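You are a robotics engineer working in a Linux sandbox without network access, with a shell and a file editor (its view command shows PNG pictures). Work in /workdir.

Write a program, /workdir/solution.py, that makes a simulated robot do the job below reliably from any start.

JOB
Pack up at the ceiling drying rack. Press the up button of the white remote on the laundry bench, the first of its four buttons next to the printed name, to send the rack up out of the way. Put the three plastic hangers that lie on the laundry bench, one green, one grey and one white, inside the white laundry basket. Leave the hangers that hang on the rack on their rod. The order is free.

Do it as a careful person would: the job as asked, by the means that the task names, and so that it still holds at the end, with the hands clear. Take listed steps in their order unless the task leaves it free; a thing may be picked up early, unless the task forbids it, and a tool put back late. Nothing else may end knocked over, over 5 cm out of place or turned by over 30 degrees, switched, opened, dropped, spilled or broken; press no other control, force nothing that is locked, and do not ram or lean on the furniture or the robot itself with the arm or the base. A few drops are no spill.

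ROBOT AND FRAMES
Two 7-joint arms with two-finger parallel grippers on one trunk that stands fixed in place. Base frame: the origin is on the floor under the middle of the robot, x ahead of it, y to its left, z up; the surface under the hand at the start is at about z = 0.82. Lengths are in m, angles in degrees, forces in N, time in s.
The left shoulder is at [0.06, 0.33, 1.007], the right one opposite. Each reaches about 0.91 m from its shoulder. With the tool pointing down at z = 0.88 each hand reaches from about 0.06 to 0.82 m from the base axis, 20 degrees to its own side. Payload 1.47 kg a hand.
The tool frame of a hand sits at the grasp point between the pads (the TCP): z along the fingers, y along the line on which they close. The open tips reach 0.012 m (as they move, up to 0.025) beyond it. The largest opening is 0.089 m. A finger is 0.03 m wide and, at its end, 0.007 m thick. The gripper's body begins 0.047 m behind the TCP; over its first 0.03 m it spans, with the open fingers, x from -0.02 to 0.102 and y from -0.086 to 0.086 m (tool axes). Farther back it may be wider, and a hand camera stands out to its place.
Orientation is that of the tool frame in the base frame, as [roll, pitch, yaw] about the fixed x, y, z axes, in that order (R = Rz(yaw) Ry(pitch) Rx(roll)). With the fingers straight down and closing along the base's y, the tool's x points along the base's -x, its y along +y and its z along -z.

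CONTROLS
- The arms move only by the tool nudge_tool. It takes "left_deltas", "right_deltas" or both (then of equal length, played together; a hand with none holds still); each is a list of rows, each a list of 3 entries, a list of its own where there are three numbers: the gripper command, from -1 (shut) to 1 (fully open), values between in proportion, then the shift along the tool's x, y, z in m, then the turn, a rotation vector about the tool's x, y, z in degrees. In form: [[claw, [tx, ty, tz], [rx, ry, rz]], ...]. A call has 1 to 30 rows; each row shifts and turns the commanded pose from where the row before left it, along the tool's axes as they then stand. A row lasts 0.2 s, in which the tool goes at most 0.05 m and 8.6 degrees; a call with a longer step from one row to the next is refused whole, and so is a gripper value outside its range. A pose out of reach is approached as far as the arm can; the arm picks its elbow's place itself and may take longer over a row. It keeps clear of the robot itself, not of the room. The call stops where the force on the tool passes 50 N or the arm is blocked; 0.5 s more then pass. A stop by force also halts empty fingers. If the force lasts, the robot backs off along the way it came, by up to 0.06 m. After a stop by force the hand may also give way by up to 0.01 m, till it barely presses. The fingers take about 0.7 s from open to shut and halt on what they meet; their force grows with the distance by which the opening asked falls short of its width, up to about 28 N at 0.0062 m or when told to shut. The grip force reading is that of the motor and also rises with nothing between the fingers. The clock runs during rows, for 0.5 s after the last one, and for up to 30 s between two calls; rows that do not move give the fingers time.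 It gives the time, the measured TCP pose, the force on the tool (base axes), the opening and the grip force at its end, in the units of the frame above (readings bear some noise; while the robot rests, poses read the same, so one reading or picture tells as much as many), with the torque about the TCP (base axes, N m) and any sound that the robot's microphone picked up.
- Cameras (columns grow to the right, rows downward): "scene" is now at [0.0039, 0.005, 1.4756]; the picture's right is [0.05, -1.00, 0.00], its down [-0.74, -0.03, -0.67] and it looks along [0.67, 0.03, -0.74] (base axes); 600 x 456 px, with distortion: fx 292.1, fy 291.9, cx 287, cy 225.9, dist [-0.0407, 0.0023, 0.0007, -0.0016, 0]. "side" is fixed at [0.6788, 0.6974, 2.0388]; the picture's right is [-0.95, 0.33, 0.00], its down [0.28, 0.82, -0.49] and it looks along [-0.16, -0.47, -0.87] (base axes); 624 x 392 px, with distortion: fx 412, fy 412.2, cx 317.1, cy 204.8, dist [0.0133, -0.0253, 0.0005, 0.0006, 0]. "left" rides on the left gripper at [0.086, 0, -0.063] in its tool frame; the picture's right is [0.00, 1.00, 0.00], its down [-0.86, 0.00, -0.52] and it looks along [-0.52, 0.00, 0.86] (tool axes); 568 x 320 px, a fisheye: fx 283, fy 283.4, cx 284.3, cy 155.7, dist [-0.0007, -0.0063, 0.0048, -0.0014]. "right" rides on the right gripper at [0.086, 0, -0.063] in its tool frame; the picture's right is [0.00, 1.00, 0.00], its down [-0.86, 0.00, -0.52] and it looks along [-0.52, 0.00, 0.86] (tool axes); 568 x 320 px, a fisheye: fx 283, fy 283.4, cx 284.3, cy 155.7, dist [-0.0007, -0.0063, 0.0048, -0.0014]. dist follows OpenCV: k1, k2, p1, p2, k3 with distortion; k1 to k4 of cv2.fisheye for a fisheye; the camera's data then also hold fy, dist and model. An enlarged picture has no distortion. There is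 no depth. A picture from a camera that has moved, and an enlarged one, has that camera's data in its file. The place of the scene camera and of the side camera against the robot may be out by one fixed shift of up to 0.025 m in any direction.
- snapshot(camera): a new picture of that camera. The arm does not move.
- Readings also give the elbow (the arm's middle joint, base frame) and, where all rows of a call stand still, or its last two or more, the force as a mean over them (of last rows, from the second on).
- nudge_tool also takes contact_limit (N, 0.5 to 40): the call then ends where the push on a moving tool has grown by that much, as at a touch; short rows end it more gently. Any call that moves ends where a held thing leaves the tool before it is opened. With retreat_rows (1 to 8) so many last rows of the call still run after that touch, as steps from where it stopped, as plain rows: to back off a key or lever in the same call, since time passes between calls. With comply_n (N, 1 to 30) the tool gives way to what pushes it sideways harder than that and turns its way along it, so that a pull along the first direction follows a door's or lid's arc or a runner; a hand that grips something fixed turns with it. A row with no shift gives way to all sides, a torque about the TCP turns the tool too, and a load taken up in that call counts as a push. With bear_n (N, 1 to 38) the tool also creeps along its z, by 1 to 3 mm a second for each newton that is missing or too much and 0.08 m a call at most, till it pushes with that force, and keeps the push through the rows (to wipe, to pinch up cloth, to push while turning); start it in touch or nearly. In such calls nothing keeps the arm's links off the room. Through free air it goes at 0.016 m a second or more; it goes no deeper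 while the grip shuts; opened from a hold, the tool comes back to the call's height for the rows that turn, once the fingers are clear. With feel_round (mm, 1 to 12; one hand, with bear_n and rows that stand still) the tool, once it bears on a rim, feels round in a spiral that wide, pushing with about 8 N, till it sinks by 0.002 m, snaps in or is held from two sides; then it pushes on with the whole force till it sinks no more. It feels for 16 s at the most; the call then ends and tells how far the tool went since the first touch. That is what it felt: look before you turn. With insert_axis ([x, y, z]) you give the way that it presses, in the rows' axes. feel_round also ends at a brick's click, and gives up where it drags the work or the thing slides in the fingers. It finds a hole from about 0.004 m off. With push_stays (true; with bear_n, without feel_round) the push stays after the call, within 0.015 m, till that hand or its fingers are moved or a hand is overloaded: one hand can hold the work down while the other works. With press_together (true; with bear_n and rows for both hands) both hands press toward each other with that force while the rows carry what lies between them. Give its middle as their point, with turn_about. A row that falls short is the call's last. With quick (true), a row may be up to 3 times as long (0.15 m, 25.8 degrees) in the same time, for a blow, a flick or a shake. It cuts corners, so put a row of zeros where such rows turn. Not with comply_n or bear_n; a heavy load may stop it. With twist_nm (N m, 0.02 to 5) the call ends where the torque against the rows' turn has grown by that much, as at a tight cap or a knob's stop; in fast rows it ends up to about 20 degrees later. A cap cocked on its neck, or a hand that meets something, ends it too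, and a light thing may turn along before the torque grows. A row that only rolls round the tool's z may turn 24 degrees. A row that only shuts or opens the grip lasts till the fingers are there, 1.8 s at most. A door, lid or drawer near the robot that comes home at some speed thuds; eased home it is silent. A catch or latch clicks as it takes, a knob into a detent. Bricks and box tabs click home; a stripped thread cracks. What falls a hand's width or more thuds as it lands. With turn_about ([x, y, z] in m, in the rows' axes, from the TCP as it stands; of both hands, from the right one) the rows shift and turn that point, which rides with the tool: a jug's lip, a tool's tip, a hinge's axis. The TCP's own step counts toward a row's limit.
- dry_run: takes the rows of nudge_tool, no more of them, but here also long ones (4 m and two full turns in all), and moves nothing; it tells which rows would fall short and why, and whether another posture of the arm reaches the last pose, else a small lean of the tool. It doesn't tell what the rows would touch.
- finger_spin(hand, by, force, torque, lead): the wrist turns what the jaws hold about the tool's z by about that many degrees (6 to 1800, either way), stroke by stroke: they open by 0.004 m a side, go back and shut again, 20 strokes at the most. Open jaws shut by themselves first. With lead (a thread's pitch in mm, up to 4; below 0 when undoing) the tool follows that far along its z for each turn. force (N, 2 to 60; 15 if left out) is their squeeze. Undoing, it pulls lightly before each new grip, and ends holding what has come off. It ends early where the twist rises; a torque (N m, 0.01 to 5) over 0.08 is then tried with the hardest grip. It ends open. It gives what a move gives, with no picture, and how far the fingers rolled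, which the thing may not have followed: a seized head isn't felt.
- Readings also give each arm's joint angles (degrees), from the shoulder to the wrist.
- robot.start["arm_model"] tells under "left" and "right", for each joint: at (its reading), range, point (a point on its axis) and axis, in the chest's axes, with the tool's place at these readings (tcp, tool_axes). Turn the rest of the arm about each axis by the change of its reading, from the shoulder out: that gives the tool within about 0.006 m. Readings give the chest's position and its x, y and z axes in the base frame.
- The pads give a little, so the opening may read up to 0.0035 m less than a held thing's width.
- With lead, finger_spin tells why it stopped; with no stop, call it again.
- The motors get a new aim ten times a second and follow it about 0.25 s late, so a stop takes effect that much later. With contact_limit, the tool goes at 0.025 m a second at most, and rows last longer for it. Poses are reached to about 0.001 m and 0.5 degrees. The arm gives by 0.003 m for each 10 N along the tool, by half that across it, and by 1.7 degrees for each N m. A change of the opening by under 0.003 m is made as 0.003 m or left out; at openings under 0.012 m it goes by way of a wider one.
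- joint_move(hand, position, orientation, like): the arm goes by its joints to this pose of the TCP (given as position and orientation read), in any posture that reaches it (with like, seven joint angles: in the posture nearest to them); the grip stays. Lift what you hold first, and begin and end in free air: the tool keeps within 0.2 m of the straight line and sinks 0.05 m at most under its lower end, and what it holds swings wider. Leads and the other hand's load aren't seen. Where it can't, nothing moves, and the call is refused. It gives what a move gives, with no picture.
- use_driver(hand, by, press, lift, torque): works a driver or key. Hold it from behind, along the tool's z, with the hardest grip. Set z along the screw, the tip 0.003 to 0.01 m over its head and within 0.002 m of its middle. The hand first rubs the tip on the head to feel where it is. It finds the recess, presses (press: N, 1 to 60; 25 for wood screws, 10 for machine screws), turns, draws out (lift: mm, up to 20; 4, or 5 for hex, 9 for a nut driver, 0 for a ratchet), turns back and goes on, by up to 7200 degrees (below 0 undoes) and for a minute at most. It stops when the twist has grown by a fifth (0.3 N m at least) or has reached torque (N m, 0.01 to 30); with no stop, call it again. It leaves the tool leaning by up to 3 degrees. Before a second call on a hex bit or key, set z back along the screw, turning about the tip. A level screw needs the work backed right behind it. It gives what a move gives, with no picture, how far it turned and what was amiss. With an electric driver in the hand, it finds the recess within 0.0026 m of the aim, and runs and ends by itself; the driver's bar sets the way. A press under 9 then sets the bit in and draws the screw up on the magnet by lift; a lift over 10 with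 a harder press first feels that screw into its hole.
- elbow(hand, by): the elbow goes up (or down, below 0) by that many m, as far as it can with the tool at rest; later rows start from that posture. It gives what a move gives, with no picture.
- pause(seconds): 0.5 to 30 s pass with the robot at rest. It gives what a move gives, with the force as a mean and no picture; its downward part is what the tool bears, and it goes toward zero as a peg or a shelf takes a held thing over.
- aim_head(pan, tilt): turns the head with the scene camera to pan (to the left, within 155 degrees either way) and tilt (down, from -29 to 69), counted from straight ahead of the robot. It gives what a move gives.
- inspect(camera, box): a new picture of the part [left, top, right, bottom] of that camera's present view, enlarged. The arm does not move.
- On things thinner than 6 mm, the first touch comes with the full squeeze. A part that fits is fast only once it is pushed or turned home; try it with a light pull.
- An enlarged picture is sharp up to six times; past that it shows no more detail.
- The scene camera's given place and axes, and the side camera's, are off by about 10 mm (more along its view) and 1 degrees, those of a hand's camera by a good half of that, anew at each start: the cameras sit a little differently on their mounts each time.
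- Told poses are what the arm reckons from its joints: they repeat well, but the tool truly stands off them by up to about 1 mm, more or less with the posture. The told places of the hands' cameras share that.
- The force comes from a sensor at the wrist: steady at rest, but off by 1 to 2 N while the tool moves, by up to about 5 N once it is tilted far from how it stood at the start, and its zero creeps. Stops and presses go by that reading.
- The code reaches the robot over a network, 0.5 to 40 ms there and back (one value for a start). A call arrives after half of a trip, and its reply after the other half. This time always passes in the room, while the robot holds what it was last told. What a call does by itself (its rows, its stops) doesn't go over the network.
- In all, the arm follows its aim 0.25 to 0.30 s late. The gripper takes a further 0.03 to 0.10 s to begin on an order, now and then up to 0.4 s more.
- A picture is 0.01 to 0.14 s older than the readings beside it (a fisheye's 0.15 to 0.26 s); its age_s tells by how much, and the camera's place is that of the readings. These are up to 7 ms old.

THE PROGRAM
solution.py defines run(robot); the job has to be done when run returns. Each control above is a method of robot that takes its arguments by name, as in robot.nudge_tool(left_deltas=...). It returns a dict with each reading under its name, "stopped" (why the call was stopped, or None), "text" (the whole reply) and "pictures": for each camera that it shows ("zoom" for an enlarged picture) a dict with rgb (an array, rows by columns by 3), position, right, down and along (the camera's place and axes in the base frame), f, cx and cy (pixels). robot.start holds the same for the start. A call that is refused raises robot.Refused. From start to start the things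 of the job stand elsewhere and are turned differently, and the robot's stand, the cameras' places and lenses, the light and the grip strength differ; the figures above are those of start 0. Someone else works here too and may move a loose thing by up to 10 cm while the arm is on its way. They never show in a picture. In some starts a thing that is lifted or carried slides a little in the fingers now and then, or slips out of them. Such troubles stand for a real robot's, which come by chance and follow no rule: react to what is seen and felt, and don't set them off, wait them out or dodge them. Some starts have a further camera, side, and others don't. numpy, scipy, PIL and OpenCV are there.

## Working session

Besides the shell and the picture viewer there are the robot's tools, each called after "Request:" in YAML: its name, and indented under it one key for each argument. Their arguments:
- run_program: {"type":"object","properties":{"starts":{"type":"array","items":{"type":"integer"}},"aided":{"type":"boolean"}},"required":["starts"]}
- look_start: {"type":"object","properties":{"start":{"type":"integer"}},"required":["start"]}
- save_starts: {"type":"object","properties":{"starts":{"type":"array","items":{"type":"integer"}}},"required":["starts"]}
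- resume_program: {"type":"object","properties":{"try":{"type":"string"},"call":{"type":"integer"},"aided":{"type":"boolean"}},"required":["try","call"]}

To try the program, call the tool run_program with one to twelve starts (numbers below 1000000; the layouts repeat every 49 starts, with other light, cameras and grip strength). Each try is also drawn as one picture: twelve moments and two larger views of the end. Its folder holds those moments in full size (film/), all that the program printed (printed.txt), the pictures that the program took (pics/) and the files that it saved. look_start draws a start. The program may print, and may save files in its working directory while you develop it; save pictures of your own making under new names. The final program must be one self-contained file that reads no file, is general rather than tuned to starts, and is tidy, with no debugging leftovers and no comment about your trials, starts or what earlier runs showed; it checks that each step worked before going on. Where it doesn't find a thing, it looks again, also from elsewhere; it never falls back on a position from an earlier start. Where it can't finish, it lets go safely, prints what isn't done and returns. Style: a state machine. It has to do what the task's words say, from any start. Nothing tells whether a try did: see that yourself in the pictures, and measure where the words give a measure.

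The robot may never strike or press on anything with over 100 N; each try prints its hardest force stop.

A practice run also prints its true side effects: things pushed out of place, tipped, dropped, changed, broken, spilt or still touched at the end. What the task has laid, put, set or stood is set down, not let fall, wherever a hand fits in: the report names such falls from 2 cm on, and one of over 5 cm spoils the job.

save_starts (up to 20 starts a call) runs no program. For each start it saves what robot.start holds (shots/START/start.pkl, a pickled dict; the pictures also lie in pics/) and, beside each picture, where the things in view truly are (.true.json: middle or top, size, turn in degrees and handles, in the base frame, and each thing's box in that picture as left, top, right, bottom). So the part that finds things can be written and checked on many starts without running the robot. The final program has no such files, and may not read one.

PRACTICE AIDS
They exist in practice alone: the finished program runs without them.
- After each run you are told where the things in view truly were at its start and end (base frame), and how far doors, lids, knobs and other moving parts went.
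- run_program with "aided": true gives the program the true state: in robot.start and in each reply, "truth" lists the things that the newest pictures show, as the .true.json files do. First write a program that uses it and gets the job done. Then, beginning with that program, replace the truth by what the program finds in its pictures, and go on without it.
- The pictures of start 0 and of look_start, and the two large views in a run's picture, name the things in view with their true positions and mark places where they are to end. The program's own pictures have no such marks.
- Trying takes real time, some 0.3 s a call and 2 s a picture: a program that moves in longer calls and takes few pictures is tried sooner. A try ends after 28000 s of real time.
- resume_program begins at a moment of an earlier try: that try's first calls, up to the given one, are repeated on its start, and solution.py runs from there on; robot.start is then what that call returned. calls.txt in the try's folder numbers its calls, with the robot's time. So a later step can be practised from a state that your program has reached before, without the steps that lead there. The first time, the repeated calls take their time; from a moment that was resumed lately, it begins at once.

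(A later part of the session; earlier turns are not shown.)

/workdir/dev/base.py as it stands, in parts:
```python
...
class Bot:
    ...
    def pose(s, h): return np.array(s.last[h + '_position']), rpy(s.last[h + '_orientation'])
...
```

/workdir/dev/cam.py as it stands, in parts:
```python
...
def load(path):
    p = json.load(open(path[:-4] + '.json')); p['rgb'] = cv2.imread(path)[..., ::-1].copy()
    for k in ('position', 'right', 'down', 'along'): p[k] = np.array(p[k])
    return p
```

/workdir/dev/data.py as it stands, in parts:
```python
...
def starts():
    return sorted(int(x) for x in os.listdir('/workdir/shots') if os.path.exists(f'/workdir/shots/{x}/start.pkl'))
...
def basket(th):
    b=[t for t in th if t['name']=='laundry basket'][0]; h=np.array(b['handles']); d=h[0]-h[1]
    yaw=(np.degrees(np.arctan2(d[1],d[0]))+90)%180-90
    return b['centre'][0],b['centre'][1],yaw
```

View /workdir/dev/m1.png

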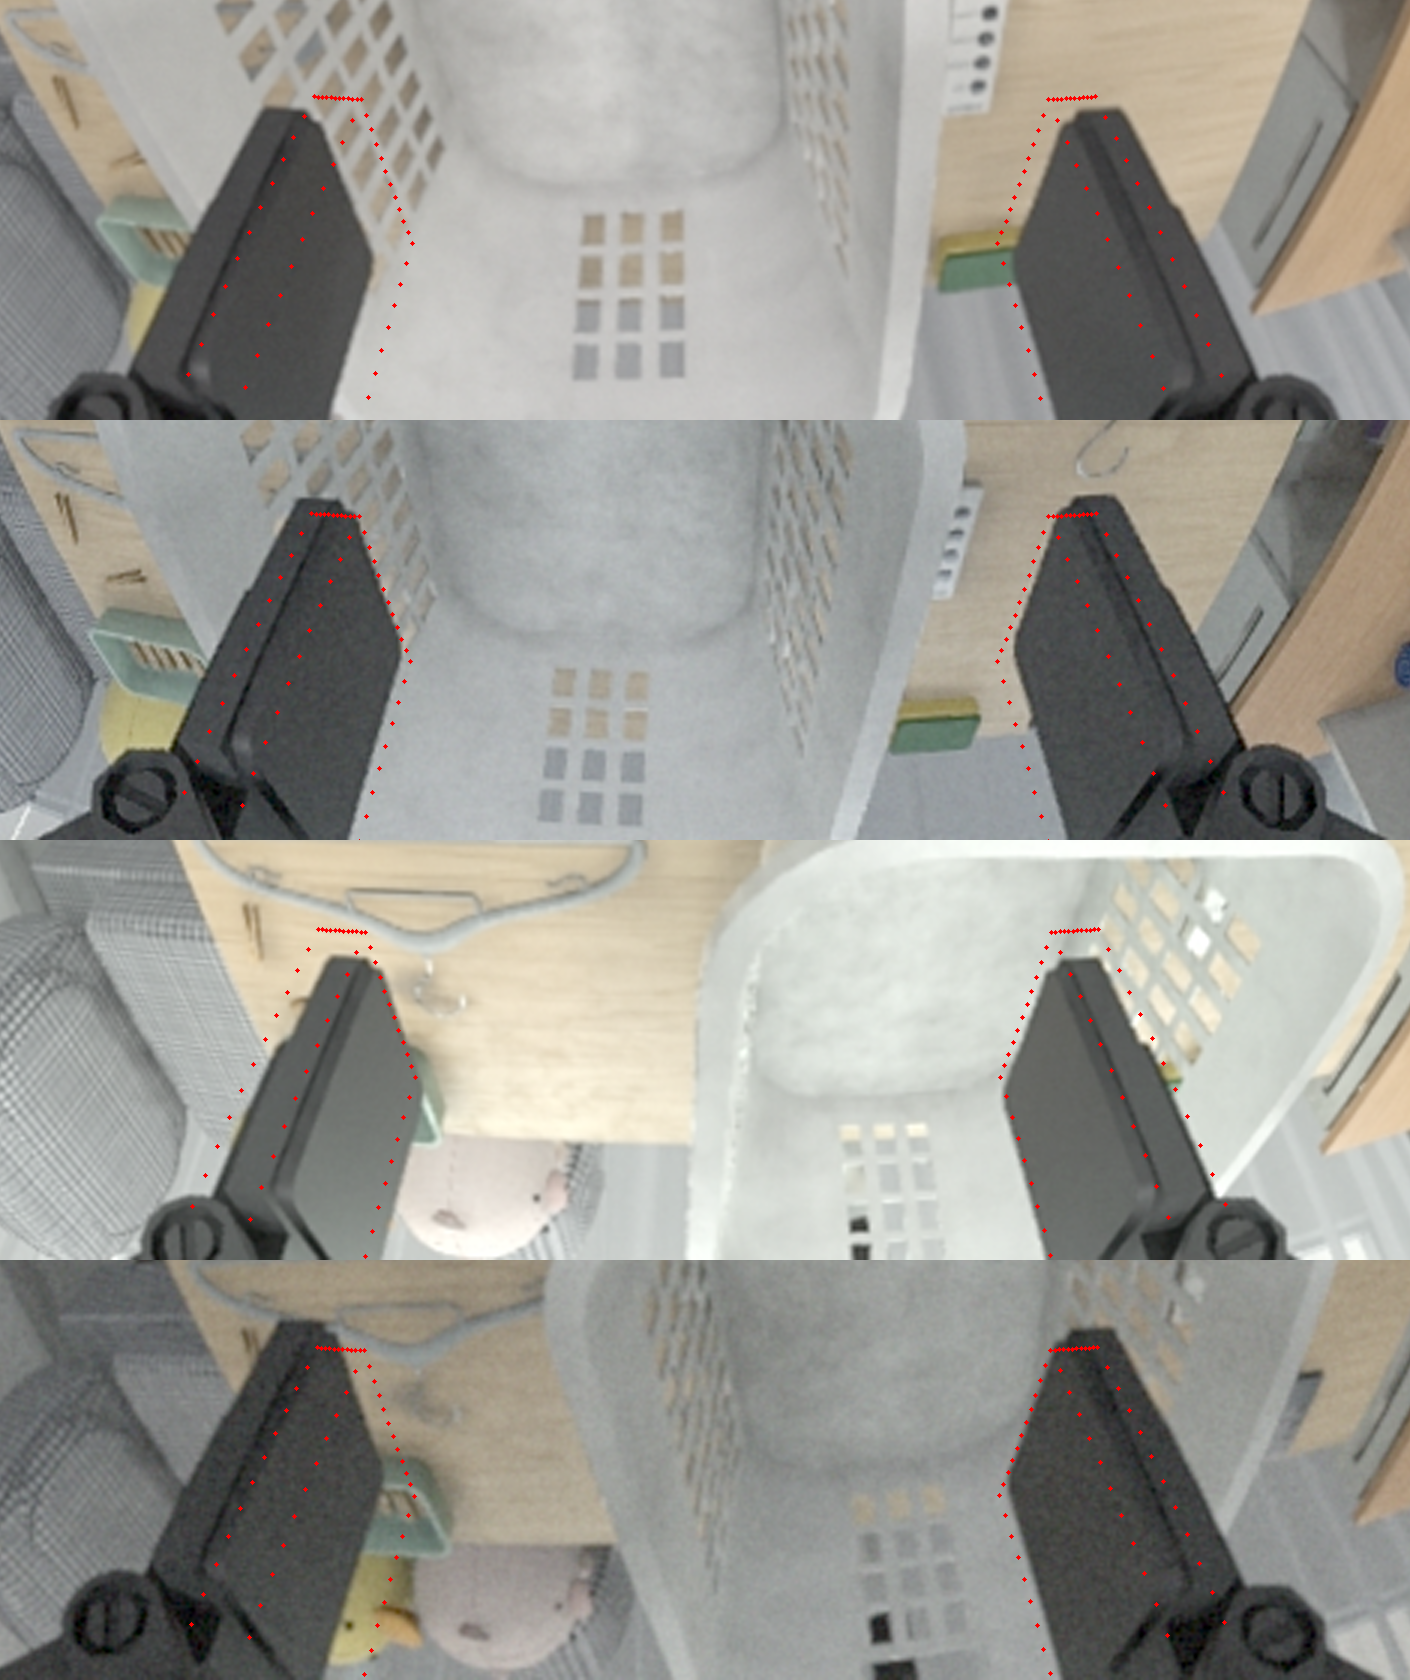

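```bash
cd /workdir/dev; cat > p1_head.py <<'E'
"""Pack up at the ceiling drying rack.

A state machine presses the remote's up button, watches the rack rise, and then lays the three
hangers from the bench on the floor of the laundry basket. Things are found by fitting their
outlines to the edges in the cameras' pictures; the arms' paths are bent round the basket.

Lengths are in metres and angles in radians. A pose is [x, y, z, yaw, lean_x, lean_y]: a turn
about the vertical, followed by a small turn about a level axis given as a rotation vector.
"""
import math

import cv2
import numpy as np
from scipy.optimize import minimize
from scipy.spatial.transform import Rotation

HANDS = ("left", "right")
SIDE = {"left": 1.0, "right": -1.0}
DEG = math.pi / 180

BENCH_Z = 0.82
BENCH_AREA = (0.20, 1.00, -0.80, 0.80)

BASKET_HEIGHT = 0.27
BASKET_FLOOR = (0.236, 0.137, 0.08)  # half length, half width, corner radius
BASKET_MOUTH = (0.272, 0.177, 0.082)
BASKET_RIM = (0.291, 0.196, 0.10)
RIM_Z = BENCH_Z + BASKET_HEIGHT

HANGER_COUNT = 3
HANGER_THICKNESS = 0.006
# A hanger's x runs along its bottom bar and its y toward the hook. Rows: x, y, width.
HANGER_ARCH = np.array([
    [0, 12.5, 24], [20, 9, 22.5], [40, -4, 17.5], [60, -16, 14.5], [80, -23, 13.7],
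    [120, -35, 13.3], [140, -41.5, 13.3], [160, -49.5, 13.3], [179, -63, 14], [192, -79, 14],
    [198, -95, 12]]) / 1000
HANGER_BOTTOM_BAR = np.array([[-185, -104, 7.5], [185, -104, 7.5]]) / 1000
HANGER_INNER_BAR = np.array([[-52, -42.5, 4.7], [52, -42.5, 4.7]]) / 1000

REMOTE_HALF = (0.0675, 0.023)
REMOTE_TOP = 0.015
# A remote's x points to its printed name. The up button comes first.
REMOTE_BUTTONS = np.array([[0.0335 - 0.025 * i, 0.0087] for i in range(4)])
REMOTE_NAME_X = 0.056

FULL_GAP = 0.0889
TIP_OPEN, TIP_NARROW = 0.013, 0.026  # how far the fingertips reach beyond the TCP


# ---------------------------------------------------------------- geometry

def wrap(angle, period=2 * math.pi):
    return (angle + period / 2) % period - period / 2


def unit(vectors):
    return vectors / (np.linalg.norm(vectors, axis=-1, keepdims=True) + 1e-12)


def pose_of(x, y, z, yaw=0.0, lean=(0.0, 0.0)):
    return np.array([x, y, z, yaw, lean[0], lean[1]], float)


def axes_of(poses):
    """Rotation matrices of one pose or of a list of poses."""
    poses = np.asarray(poses, float)
    zero = np.zeros_like(poses[..., 3])
    lean = Rotation.from_rotvec(np.stack([poses[..., 4], poses[..., 5], zero], -1))
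    yaw = Rotation.from_rotvec(np.stack([zero, zero, poses[..., 3]], -1))
    return (lean * yaw).as_matrix()


def tool_axes(poses):
    """A tool's pose has its fingers pointing down when it doesn't lean."""
    return axes_of(poses) * [1.0, -1.0, -1.0]


def pose_from_axes(position, axes, near_yaw=0.0):
    hinge = np.cross([0.0, 0.0, 1.0], axes[:, 2])
    lean = unit(hinge) * math.atan2(np.linalg.norm(hinge), axes[2, 2])
    level = Rotation.from_rotvec(-lean).as_matrix() @ axes
    yaw = near_yaw + wrap(math.atan2(level[1, 0], level[0, 0]) - near_yaw)
    return pose_of(*position, yaw, lean)


def to_room(poses, points):
    """Points given in the frame of a pose (or of each of several poses), in the base frame."""
    poses = np.asarray(poses, float)
    return points @ np.swapaxes(axes_of(poses), -1, -2) + poses[..., None, :3]


def to_local(pose, points):
    return (points - pose[:3]) @ axes_of(pose)


def rounded_box_distance(x, y, half_x, half_y, radius):
    dx, dy = np.abs(x) - half_x + radius, np.abs(y) - half_y + radius
    outside = np.hypot(np.maximum(dx, 0), np.maximum(dy, 0))
    return outside + np.minimum(np.maximum(dx, dy), 0) - radius


def basket_wall_distance(basket, points):
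    """Level distance from the basket's wall, below 0 inside, and height over the basket's foot."""
    local = to_local(basket, points)
    height = local[..., 2] + BASKET_HEIGHT
    share = np.clip(height / BASKET_HEIGHT, 0, 1)
    size = [low + share * (high - low) for low, high in zip(BASKET_FLOOR, BASKET_MOUTH)]
    return rounded_box_distance(local[..., 0], local[..., 1], *size), height


def basket_distance(basket, points):
    """Distance from the basket's wall and lip. A basket's pose is that of its rim's middle."""
    level, height = basket_wall_distance(basket, points)
    wall = np.hypot(level, np.maximum(height - BASKET_HEIGHT + 0.01, 0))
    lip = np.hypot(level - 0.01, height - BASKET_HEIGHT + 0.01) - 0.012
    return np.minimum(wall, lip)


def resample(line, spacing):
    """Evenly spaced rows along a polyline whose first two columns are x and y."""
    run = np.r_[0, np.cumsum(np.linalg.norm(np.diff(line[:, :2], axis=0), axis=1))]
    at = np.linspace(0, run[-1], max(2, round(run[-1] / spacing) + 1))
    return np.stack([np.interp(at, run, column) for column in line.T], 1)


def rounded_box(half_x, half_y, radius):
    """A closed counter-clockwise polyline."""
    corners = []
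    for quarter, (sx, sy) in enumerate([(1, 1), (-1, 1), (-1, -1), (1, -1)]):
        angles = (quarter + np.linspace(0, 1, 8)) * math.pi / 2
        corners.append(np.c_[sx * (half_x - radius) + radius * np.cos(angles),
                             sy * (half_y - radius) + radius * np.sin(angles)])
    return np.vstack(corners + [corners[0][:1]])


def hanger_bars():
    arch = np.vstack([HANGER_ARCH[:0:-1] * [-1, 1, 1], HANGER_ARCH])
    return [arch, HANGER_BOTTOM_BAR, HANGER_INNER_BAR]

E
cat > p2_vision.py <<'E'

# ---------------------------------------------------------------- outlines

class Outline:
    """Edge points of a thing in its own frame. Each edge has its brighter side on its left."""

    def __init__(self, lines, spacing):
        points, tangents = [], []
        for line in lines:
            line = resample(np.pad(line, ((0, 0), (0, 3 - line.shape[1]))), spacing)
            points.append((line[1:] + line[:-1]) / 2)
            tangents.append(unit(np.diff(line, axis=0)))
        self.points, self.tangents = np.vstack(points), np.vstack(tangents)


def hanger_outline(least_width, spacing):
    lines = []
    for bar in hanger_bars():
        bar = resample(bar, 0.004)
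        left = unit(np.gradient(bar[:, :2], axis=0)) @ [[0, 1], [-1, 0]]
        half = np.maximum(bar[:, 2:], least_width) / 2
        lines += [bar[:, :2] - half * left, (bar[:, :2] + half * left)[::-1]]
    return Outline(lines, spacing)


def remote_outline():
    lines = [rounded_box(*REMOTE_HALF, 0.006)]
    for button in REMOTE_BUTTONS:
        ring = (button + rounded_box(0.0075, 0.0075, 0.0075))[::-1]
        lines.append(np.c_[ring, np.full(len(ring), 0.001)])
    return Outline(lines, 0.004)


def finger_outline():
    """The open fingers as their hand's camera sees them, in the tool's frame."""
    inner, outer, tip = FULL_GAP / 2, FULL_GAP / 2 + 0.007, TIP_OPEN
    edges = [[(0.015, outer, tip - 0.016), (0.015, outer, tip - 0.002)],
             [(0.015, outer - 0.001, tip), (0.015, inner + 0.002, tip)],
             [(0.011, inner, tip), (-0.012, inner, tip)],
             [(-0.015, inner, tip - 0.004), (-0.015, inner, tip - 0.024)]]
    lines = [np.linspace(a, b, 9) for a, b in edges]
    return [line[::-1] for line in lines] + [line * [1, -1, 1] for line in lines]


HANGER_OUTLINE = hanger_outline(0.0, 0.006)
HANGER_ROUGH_OUTLINE = hanger_outline(0.011, 0.008)
RIM_OUTLINE = Outline([rounded_box(*BASKET_RIM), rounded_box(*BASKET_MOUTH)[::-1]], 0.012)
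REMOTE_OUTLINE = remote_outline()

E
echo
```

```text
(no output)
```

```bash
cd /workdir/dev; python3 - <<'E'
s=open('p1_head.py').read()
s=s.replace('''    """Evenly spaced rows along a polyline whose first two columns are x and y."""
    run = np.r_[0, np.cumsum(np.linalg.norm(np.diff(line[:, :2], axis=0), axis=1))]''','''    """Evenly spaced rows along a polyline."""
    run = np.r_[0, np.cumsum(np.linalg.norm(np.diff(line, axis=0), axis=1))]''')
open('p1_head.py','w').write(s)
E
cat > p2_vision.py <<'E'

# ---------------------------------------------------------------- outlines

class Outline:
    """Edge points of a thing in its own frame. Each edge has its brighter side on its left."""

    def __init__(self, lines, spacing):
        points, tangents = [], []
        for line in lines:
            line = resample(np.pad(line, ((0, 0), (0, 3 - line.shape[1]))), spacing)
            points.append((line[1:] + line[:-1]) / 2)
            tangents.append(unit(np.diff(line, axis=0)))
        self.points, self.tangents = np.vstack(points), np.vstack(tangents)


def hanger_outline(least_width, spacing):
    lines = []
    for bar in hanger_bars():
        bar = resample(bar, 0.004)
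        left = unit(np.gradient(bar[:, :2], axis=0)) @ [[0, 1], [-1, 0]]
        half = np.maximum(bar[:, 2:], least_width) / 2
        lines += [bar[:, :2] - half * left, (bar[:, :2] + half * left)[::-1]]
    return Outline(lines, spacing)


def remote_outline():
    rings = [(button + rounded_box(0.0075, 0.0075, 0.0075))[::-1] for button in REMOTE_BUTTONS]
    return Outline([rounded_box(*REMOTE_HALF, 0.006)] + rings, 0.004)


def finger_outline():
    """The open fingers as their hand's camera sees them, in the tool's frame."""
    inner, outer, tip = FULL_GAP / 2, FULL_GAP / 2 + 0.007, TIP_OPEN
    edges = np.array([[(0.015, outer, tip - 0.016), (0.015, outer, tip - 0.002)],
                      [(0.015, outer - 0.001, tip), (0.015, inner + 0.002, tip)],
                      [(0.011, inner, tip), (-0.012, inner, tip)],
                      [(-0.015, inner, tip - 0.004), (-0.015, inner, tip - 0.024)]])
    return Outline([*edges[:, ::-1], *(edges * [1, -1, 1])], 0.001)


HANGER_OUTLINE = hanger_outline(0.0, 0.006)
HANGER_ROUGH_OUTLINE = hanger_outline(0.011, 0.008)
RIM_OUTLINE = Outline([rounded_box(*BASKET_RIM), rounded_box(*BASKET_MOUTH)[::-1]], 0.012)
REMOTE_OUTLINE = remote_outline()
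FINGER_OUTLINE = finger_outline()


# ---------------------------------------------------------------- pictures

def edge_field(image, blur, faint):
    """The gradient, scaled so that any clear edge gives about 1 at its middle."""
    image = cv2.GaussianBlur(image, (0, 0), blur)
    field = np.dstack([cv2.Sobel(image, cv2.CV_32F, *order, scale=1 / 8) for order in ((1, 0), (0, 1))])
    size = 2 * round(2 * blur) + 1
    strongest = cv2.dilate(np.linalg.norm(field, axis=2), np.ones((size, size), np.uint8))
    return field / (strongest + faint / blur)[..., None]


def read_at(image, u, v):
    return cv2.remap(image, np.float32(np.atleast_2d(u)), np.float32(np.atleast_2d(v)), cv2.INTER_LINEAR)


class View:
    """One picture with its camera. "pale" is high on all that lacks the wood's colour."""

    def __init__(self, picture):
        self.picture = picture
        self.position = np.array(picture["position"], float)
        self.axes = np.array([picture[name] for name in ("right", "down", "along")], float).T
        red, _, blue = np.log(picture["rgb"].astype(np.float32) + 12).transpose(2, 0, 1)
        self.channels = {"pale": blue - red, "bright": blue}
        self.clear = np.pad(np.ones(np.array(red.shape) - 4, np.float32), 2)
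        self.fields = {}

    def project(self, points):
        """Pixel columns and rows of the points; far off the picture for those behind it."""
        picture = self.picture
        x, y, z = np.moveaxis((points - self.position) @ self.axes, -1, 0)
        off_axis = np.hypot(x, y) + 1e-9
        angle = np.arctan2(off_axis, z)
        k = picture.get("dist")
        if picture.get("model") == "fisheye":
            t = angle ** 2
            scale = angle * (1 + t * (k[0] + t * (k[1] + t * (k[2] + t * k[3])))) / off_axis
            a, b = x * scale, y * scale
        else:
            a, b = x / np.maximum(z, 1e-3), y / np.maximum(z, 1e-3)
            if k is not None:
                t = np.minimum(a * a + b * b, 4.0)
                scale = 1 + t * (k[0] + t * (k[1] + t * k[4]))
                a, b = (a * scale + 2 * k[2] * a * b + k[3] * (t + 2 * a * a),
                        b * scale + 2 * k[3] * a * b + k[2] * (t + 2 * b * b))
        u = picture["cx"] + picture["f"] * a
        v = picture["cy"] + picture.get("fy", picture["f"]) * b
        return np.where(angle < 60 * DEG, u, -1000.0), v

    def hide(self, points, rim=0):
        """Marks the convex shape that the points span, and so many pixels round it, as hidden."""
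        u, v = self.project(points)
        if (u > -1000).sum() >= 3:
            hull = cv2.convexHull(np.int32(np.c_[u, v][u > -1000]))
            cv2.fillConvexPoly(self.clear, hull, 0)
            cv2.polylines(self.clear, [hull], True, 0, 2 * rim + 1)

    def edges_along(self, outline, poses, channel, blur):
        """For each pose and outline point: how well an edge agrees there, and whether it shows."""
        if (channel, blur) not in self.fields:
            self.fields[channel, blur] = edge_field(self.channels[channel], blur, 0.008)
        count = len(outline.points)
        both = np.vstack([outline.points, outline.points + 0.001 * outline.tangents])
        u, v = self.project(to_room(np.atleast_2d(poses), both))
        left = unit(np.stack([v[:, count:] - v[:, :count], u[:, :count] - u[:, count:]], -1))
        u, v = u[:, :count], v[:, :count]
        shows = read_at(self.clear, u, v)
        return (read_at(self.fields[channel, blur], u, v) * left).sum(-1) * shows, shows

    def from_above(self, image, z, area, step):
        """The image as it would look from straight above if all lay at height z."""
        x, y = np.meshgrid(np.arange(area[0], area[1], step), np.arange(area[2], area[3], step))
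        u, v = self.project(np.dstack([x, y, np.full_like(x, z)]))
        return read_at(image, u, v), read_at(self.clear, u, v)


def agreement(views, outline, poses, channel, blur, least_share):
    """The mean edge agreement over what shows of the outline; less where little of it shows."""
    seen = [view.edges_along(outline, poses, channel, blur) for view in views]
    shows = sum(shows.sum(1) for _, shows in seen)
    return sum(agrees.sum(1) for agrees, _ in seen) / np.maximum(shows, least_share * len(outline.points))


def climb(score, start, spread, rounds=10, tries=120):
    """Cross-entropy search for the best pose near a start. A spread of 0 holds an entry fixed."""
    noise = np.random.default_rng(0)
    best, middle, shape = np.array(start, float), np.array(start, float), np.diag(np.square(spread))
    for _ in range(rounds):
        poses = noise.multivariate_normal(middle, shape, tries)
        poses[0] = best
        ranked = poses[np.argsort(-score(poses))[:tries // 8]]
        best, middle = ranked[0], ranked.mean(0)
        shape = 0.3 * shape + 0.7 * np.cov(ranked.T)
    return best


def fit(views, outline, channel, start, spread, least_share):
    """The pose near the start at which the outline fits best, and its agreement."""
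    pose = start
    for blur, share in ((2.0, 1.0), (1.0, 0.3)):
        pose = climb(lambda poses: agreement(views, outline, poses, channel, blur, least_share),
                     pose, share * np.array(spread), rounds=7)
    return pose, agreement(views, outline, pose, channel, 1.0, least_share)[0]


def scan(view, outline, channel, z, area, yaws, step, least_share, count):
    """The most promising level poses of an outline at height z with their middle in the area."""
    half = math.ceil(np.linalg.norm(outline.points, axis=1).max() / step) + 1
    wide = np.array(area) + half * step * np.array([-1, 1, -1, 1])
    image, shows = view.from_above(view.channels[channel], z, wide, step / 2)
    image, shows = cv2.pyrDown(image), np.float32(cv2.erode(shows, np.ones((7, 7)))[::2, ::2] > 0.5)
    field = edge_field(image, 1.0, 0.008) * shows[..., None]
    layers = (field[..., 0].copy(), field[..., 1].copy(), shows)
    scores = []
    for yaw in yaws:
        turn = axes_of(pose_of(0, 0, 0, yaw)).T
        cells = np.rint(outline.points @ turn / step).astype(int) + half
        tangents = outline.tangents @ turn
        sums = []
        for layer, weights in zip(layers, (-tangents[:, 1], tangents[:, 0], 1.0)):
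            kernel = np.zeros((2 * half + 1, 2 * half + 1), np.float32)
            np.add.at(kernel, (cells[:, 1], cells[:, 0]), weights)
            sums.append(cv2.matchTemplate(layer, kernel, cv2.TM_CCORR))
        scores.append((sums[0] + sums[1]) / np.maximum(sums[2], least_share * len(cells)))
    scores, poses, near = np.array(scores), [], round(0.02 / step)
    for _ in range(count):
        turn, row, column = np.unravel_index(scores.argmax(), scores.shape)
        poses.append(pose_of(area[0] + column * step, area[2] + row * step, z, yaws[turn]))
        alike = np.abs(wrap(yaws - yaws[turn])) < 15 * DEG
        scores[alike, max(row - near, 0):row + near + 1, max(column - near, 0):column + near + 1] = -1
    return poses


def around(pose, reach):
    return pose[0] - reach, pose[0] + reach, pose[1] - reach, pose[1] + reach


def hand_camera_shift(view, tool):
    """How far a hand's camera sits from its told place, in the tool's axes, by its open fingers."""
    axes = tool_axes(tool)
    outline = Outline([np.zeros((2, 3))], 1.0)
    outline.points, outline.tangents = FINGER_OUTLINE.points * [1, -1, -1], FINGER_OUTLINE.tangents * [1, -1, -1]
    pose = climb(lambda poses: agreement([view], outline, poses, "bright", 5.0, 1.0), tool, [0.004] * 3 + [0] * 3)
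    pose, score = fit([view], outline, "bright", pose, [0.0015] * 3 + [0] * 3, 1.0)
    return (tool[:3] - pose[:3]) @ axes, score

E
cat > build.py <<'E'
import sys
def text(parts): return ''.join(open('/workdir/dev/'+p+'.py').read() for p in parts)
def module(parts):
    import types
    m=types.ModuleType('sol'); exec(compile(text(parts),'sol','exec'),m.__dict__); return m
E
cat > t1.py <<'E'
from build import *; from data import *; import time
from scipy.spatial.transform import Rotation as Rot
m=module(['p1_head','p2_vision']); S=[];E0=[];E1=[]
for n in starts():
    if n%49 in (8,23): continue
    s,th=get(n); x,y,yaw=basket(th); row=[]
    for c in ('left','right'):
        v=m.View(s['pictures'][c]); R=Rot.from_euler('xyz',s[c+'_orientation'],degrees=True).as_matrix()
        tool=m.pose_from_axes(s[c+'_position'],R*[1,-1,-1])
        sh,sc=m.hand_camera_shift(v,tool); S.append(np.r_[sh*1000,sc])
        for sg in (-1,1):
            v.hide(np.array([[a,sg*b,z] for a in (-.016,.016) for b,z in ((.044,.014),(.052,.014),(.044,-.045),(.07,-.045))])@R.T+tool[:3]-R@sh,4)
        e=[]
        for k in (0,1):
            if k: v.position=v.position+R@sh; 
            p,q=m.fit([v],m.RIM_OUTLINE,'bright',m.pose_of(x,y,1.09,np.radians(yaw)),[.008,.008,0,.02,0,0],0.5)
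            e.append(np.r_[(p[:2]-[x,y])*1000,np.degrees(p[3])-yaw,q])
        E0.append(e[0]);E1.append(e[1])
np.set_printoptions(precision=2,suppress=True)
S,E0,E1=map(np.array,(S,E0,E1))
print(S.mean(0),S.std(0),np.abs(S).max(0),S[:,3].min())
for E in (E0,E1): print(E.mean(0),E.std(0),np.abs(E).max(0),E[:,3].min())
E
time python3 t1.py
```

```text
[-0.85  0.55  2.51  0.84] [4.94 3.27 6.36 0.06] [12.34  8.16 17.63  0.9 ] 0.4484344591943965
[-0.32 -0.52 -0.15  0.55] [5.39 5.72 0.63 0.12] [17.62 16.21  3.63  0.75] 0.23370246506598097
[-0.06 -1.41 -0.08  0.56] [2.23 3.69 0.77 0.09] [11.48 22.76  5.51  0.74] 0.27671673675399683
real	0m19.708s
user	0m18.651s
sys	0m1.203s
```

```bash
cd /workdir/dev; python3 - <<'E'
s=open('p1_head.py').read()
s=s.replace('''def tool_axes(poses):
    """A tool's pose has its fingers pointing down when it doesn't lean."""
    return axes_of(poses) * [1.0, -1.0, -1.0]


''','')
s=s.replace('''def rounded_box_distance(''','''def compose(outer, inner):
    """The pose "inner", given in the frame of "outer", in the base frame."""
    return pose_from_axes(to_room(outer, inner[None, :3])[0], axes_of(outer) @ axes_of(inner), outer[3] + inner[3])


def invert(pose):
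    return pose_from_axes(to_local(pose, np.zeros(3)), axes_of(pose).T, -pose[3])


def raised(pose, z):
    return pose_of(pose[0], pose[1], z, pose[3], pose[4:])


def rounded_box_distance(''',1)
s=s.replace('''TIP_OPEN, TIP_NARROW = 0.013, 0.026  # how far the fingertips reach beyond the TCP
''','''TIP_OPEN, TIP_NARROW = 0.012, 0.026  # how far the fingertips reach beyond the TCP
TOOL_FLIP = np.array([1.0, -1.0, -1.0])  # a hand's pose has z up, where the tool frame has it down
''')
open('p1_head.py','w').write(s)
s=open('p2_vision.py').read()
a=s.index('def finger_outline'); b=s.index('HANGER_OUTLINE =')
s=s[:a]+'''def finger_outline():
    """The open fingers as their hand's camera sees them."""
    inner, outer, tip = FULL_GAP / 2 + 0.0005, FULL_GAP / 2 + 0.0075, -TIP_OPEN
    edges = np.array([[(0.015, outer, tip + 0.016), (0.015, outer, tip + 0.002)],
                      [(0.015, outer - 0.001, tip), (0.015, inner + 0.002, tip)],
                      [(0.011, inner, tip), (-0.012, inner, tip)],
                      [(-0.015, inner, tip + 0.004), (-0.015, inner, tip + 0.024)]])
    return Outline([*edges, *(edges[:, ::-1] * [1, -1, 1])], 0.001)


'''+s[b:]
a=s.index('def hand_camera_shift')
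s=s[:a]+'''def hand_camera_shift(view, hand_pose):
    """How far a hand's camera sits from its told place, in the hand's axes, by its open fingers."""
    pose = climb(lambda poses: agreement([view], FINGER_OUTLINE, poses, "bright", 5.0, 1.0),
                 hand_pose, [0.005] * 3 + [0] * 3)
    pose, score = fit([view], FINGER_OUTLINE, "bright", pose, [0.0015] * 3 + [0] * 3, 1.0)
    return -to_local(hand_pose, pose[:3]), score

'''
open('p2_vision.py','w').write(s)
E
cat > p3_plan.py <<'E'

# ---------------------------------------------------------------- arm model and paths

SHOULDER = {hand: np.array([0.06, 0.33 * SIDE[hand], 1.007]) for hand in HANDS}
UPPER_ARM, FOREARM, FOREARM_BEND = 0.2977, 0.3512, 12.75 * DEG
WRIST_BACK, WRIST_ASIDE = 0.247, 0.076
MOST_STRETCH = 0.628  # from the shoulder to the wrist
MOST_TWIST = 155 * DEG  # of the hand against the arm's heading
MARGIN = 0.035
POSE_SCALE = np.array([1, 1, 1, 0.2, 0.3, 0.3])


def hanger_spheres():
    bars = [resample(bar, 0.025) for bar in hanger_bars()]
    hook = np.array([[0, 50, 4], [-20, 80, 6], [20, 80, 6], [-14, 101, 6], [14, 101, 6], [0, 106, 4]]) / 1000
    flat = np.vstack(bars + [hook])
    return np.c_[flat[:, :2], np.zeros(len(flat))], flat[:, 2] / 2


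HANGER_POINTS, HANGER_RADII = hanger_spheres()


def hand_spheres(gap):
    pairs = np.array([[0, gap / 2 + 0.004, -0.010, 0.016], [0, gap / 2 + 0.010, 0.020, 0.020],
                      [0, gap / 4 + 0.035, 0.060, 0.030], [0, 0.020, 0.105, 0.045]])
    singles = np.array([[0, 0, 0.155, 0.046], [0, 0, 0.205, 0.046], [0, 0, 0.255, 0.046],
                        [0.086, 0, 0.065, 0.028], [0.055, 0, 0.110, 0.025]])
    spheres = np.vstack([pairs, pairs * [1, -1, 1, 1], singles])
    return spheres[:, :3], spheres[:, 3]


def arm_spheres(hand, poses):
    """Spheres round the links with the elbow up, and how far the arm is stretched."""
    shoulder, up = SHOULDER[hand], axes_of(poses)[:, :, 2]
    flange = poses[:, :3] + WRIST_BACK * up
    forearm = unit(flange - shoulder)
    for _ in range(3):
        wrist = flange - WRIST_ASIDE * unit(forearm - (forearm * up).sum(1, keepdims=True) * up)
        stretch = np.linalg.norm(wrist - shoulder, axis=1, keepdims=True)
        along = (wrist - shoulder) / stretch
        aside = unit(np.cross([0.0, 0.0, 1.0], along))
        ahead = np.minimum((UPPER_ARM ** 2 - FOREARM ** 2 + stretch ** 2) / (2 * stretch), UPPER_ARM)
        elbow = shoulder + ahead * along + np.sqrt(np.maximum(UPPER_ARM ** 2 - ahead ** 2, 0)) * np.cross(along, aside)
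        direct = unit(wrist - elbow)
        forearm = math.cos(FOREARM_BEND) * direct - math.sin(FOREARM_BEND) * np.cross(direct, aside)
    spheres = [(wrist - back * forearm + sign * wide * aside, radius) for sign in (-1, 1)
               for back, wide, radius in ((0, 0.04, 0.048), (0.06, 0.04, 0.048), (0.12, 0.02, 0.048))]
    spheres += [(wrist - back * forearm, 0.052) for back in (0.18, 0.24, 0.30)]
    spheres += [(elbow + sign * 0.04 * aside, 0.06) for sign in (-1, 1)] + [((elbow + shoulder) / 2, 0.06)]
    return np.stack([centre for centre, _ in spheres], 1), np.array([r for _, r in spheres]), stretch[:, 0]


def arm_heading(hand, poses):
    return np.arctan2(poses[..., 1] - SHOULDER[hand][1], poses[..., 0] - SHOULDER[hand][0])


def within_twist(hand, pose):
    """The same pose with the yaw that the wrist can reach."""
    heading = arm_heading(hand, pose)
    return pose_of(*pose[:3], heading + wrap(pose[3] - heading), pose[4:])


def hinge(values):
    return np.square(np.maximum(values, 0))


class Planner:
    """Judges a hand's poses and bends its paths. "held" is a hanger's pose in the hand's frame."""

    def __init__(self, hand, basket, gap, held=None):
        self.hand, self.basket = hand, basket
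        self.points, self.radii = hand_spheres(gap)
        if held is not None:
            self.points = np.vstack([self.points, to_room(held, HANGER_POINTS)])
            self.radii = np.r_[self.radii, HANGER_RADII]

    def measure(self, poses):
        """Each sphere's room to the basket, the carried spheres, and the excess stretch and twist."""
        links, link_radii, stretch = arm_spheres(self.hand, poses)
        carried = to_room(poses, self.points)
        room = basket_distance(self.basket, np.concatenate([links, carried], 1)) - np.r_[link_radii, self.radii]
        twist = np.abs(poses[:, 3] - arm_heading(self.hand, poses))
        return room, carried, stretch - MOST_STRETCH, twist - MOST_TWIST

    def strain(self, poses, lowest=0.0):
        room, carried, stretch, twist = self.measure(poses)
        near_trunk = hinge(0.18 - carried[..., 0]).sum(1)
        low = hinge(BENCH_Z + lowest - (carried[..., 2] - self.radii)).sum(1) if lowest else 0
        return (hinge(MARGIN - room).sum(1) + near_trunk + low + 30 * hinge(stretch) + 0.2 * hinge(twist)
                + 0.004 * np.square(poses[:, 4:]).sum(1))

    def worst(self, path):
        """The least room along a path; below 0 where it touches the basket or is out of reach."""
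        room, _, stretch, twist = self.measure(np.atleast_2d(path))
        return min(room.min(), 0.015 - stretch.max(), (15 * DEG - twist.max()) / 5)

    def ease(self, poses, free, lowest=0.0):
        """Moves the free entries of a row of poses a little and evenly, to lessen their strain."""
        probes = np.vstack([np.zeros(6), 2e-4 * np.eye(6)])

        def cost(flat):
            shifts = flat.reshape(-1, 6) * free
            tried = poses + (shifts + probes[:, None]) / POSE_SCALE
            strain = self.strain(tried.reshape(-1, 6), lowest).reshape(7, -1)
            steps = np.diff(shifts, axis=0)
            slope = (strain[1:] - strain[0]).T / 2e-4 + 0.02 * shifts
            slope[1:] += 0.4 * steps
            slope[:-1] -= 0.4 * steps
            total = strain[0].sum() + 0.01 * np.square(shifts).sum() + 0.2 * np.square(steps).sum()
            return total, (slope * free).ravel()

        found = minimize(cost, np.zeros(poses.size), jac=True, method="L-BFGS-B",
                         bounds=[(-0.2, 0.2)] * poses.size, options={"maxiter": 50, "ftol": 1e-7})
        return poses + found.x.reshape(-1, 6) * free / POSE_SCALE

    def path(self, vias, free_end=(0, 0, 0, 0, 0, 0)):
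        poses = resample(np.array(vias) * POSE_SCALE, 0.03) / POSE_SCALE
        free = np.ones_like(poses)
        free[0], free[-1] = 0, free_end
        return self.ease(poses, free, lowest=0.025)

E
cat > t2.py <<'E'
from build import *; from cam import load; import pickle, cv2, numpy as np
from scipy.spatial.transform import Rotation as Rot
m=module(['p1_head','p2_vision','p3_plan'])
log=pickle.load(open('../runs/008_start0/log.pkl','rb')); out=[]; last=None
for tag,r in log:
    if tag!='snap': last=r; continue
    c=list(r['pictures'])[0]
    if c in('side','scene') and abs(last['time']-63.9)<0.2 or c in('side','scene') and abs(last['time']-39.1)<0.2:
        v=m.View(r['pictures'][c]); K=2; im=cv2.resize(r['pictures'][c]['rgb'][...,::-1],None,fx=K,fy=K)
        for h in m.HANDS:
            R=Rot.from_euler('xyz',last[h+'_orientation'],degrees=True).as_matrix(); q=m.pose_from_axes(last[h+'_position'],R*m.TOOL_FLIP)
            C,rr,st=m.arm_spheres(h,q[None]); P,r2=m.hand_spheres(last[h+'_finger_gap'])
            print(h,np.round((C[0,-2]+C[0,-3])/2,3),last[h+'_elbow'],st)
            C=np.vstack([C[0],m.to_room(q,P)]); rr=np.r_[rr,r2]; u,w=v.project(C)
            for a,b,p,x in zip(u,w,C,rr): cv2.circle(im,(int(a*K),int(b*K)),int(K*x*v.picture['f']/((p-v.position)@v.axes[:,2])),(0,0,255),1)
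        out.append(im[:700,300:1200])
cv2.imwrite('m1.png',np.vstack([np.hstack(out[:2]),np.hstack(out[2:])]))
E
python3 t2.py
```

```text
left [0.065 0.331 1.305] [0.0618, 0.3419, 1.304] [0.57417791]
right [ 0.222 -0.233  1.237] [0.224, -0.237, 1.237] [0.5208457]
left [0.065 0.331 1.305] [0.0618, 0.3419, 1.304] [0.57417791]
right [ 0.222 -0.233  1.237] [0.224, -0.237, 1.237] [0.5208457]
left [0.145 0.266 1.285] [0.1541, 0.277, 1.2851] [0.42898632]
right [ 0.259 -0.212  1.195] [0.264, -0.209, 1.1859] [0.64882721]
left [0.145 0.266 1.285] [0.1541, 0.277, 1.2851] [0.42898632]
right [ 0.259 -0.212  1.195] [0.264, -0.209, 1.1859] [0.64882721]
```

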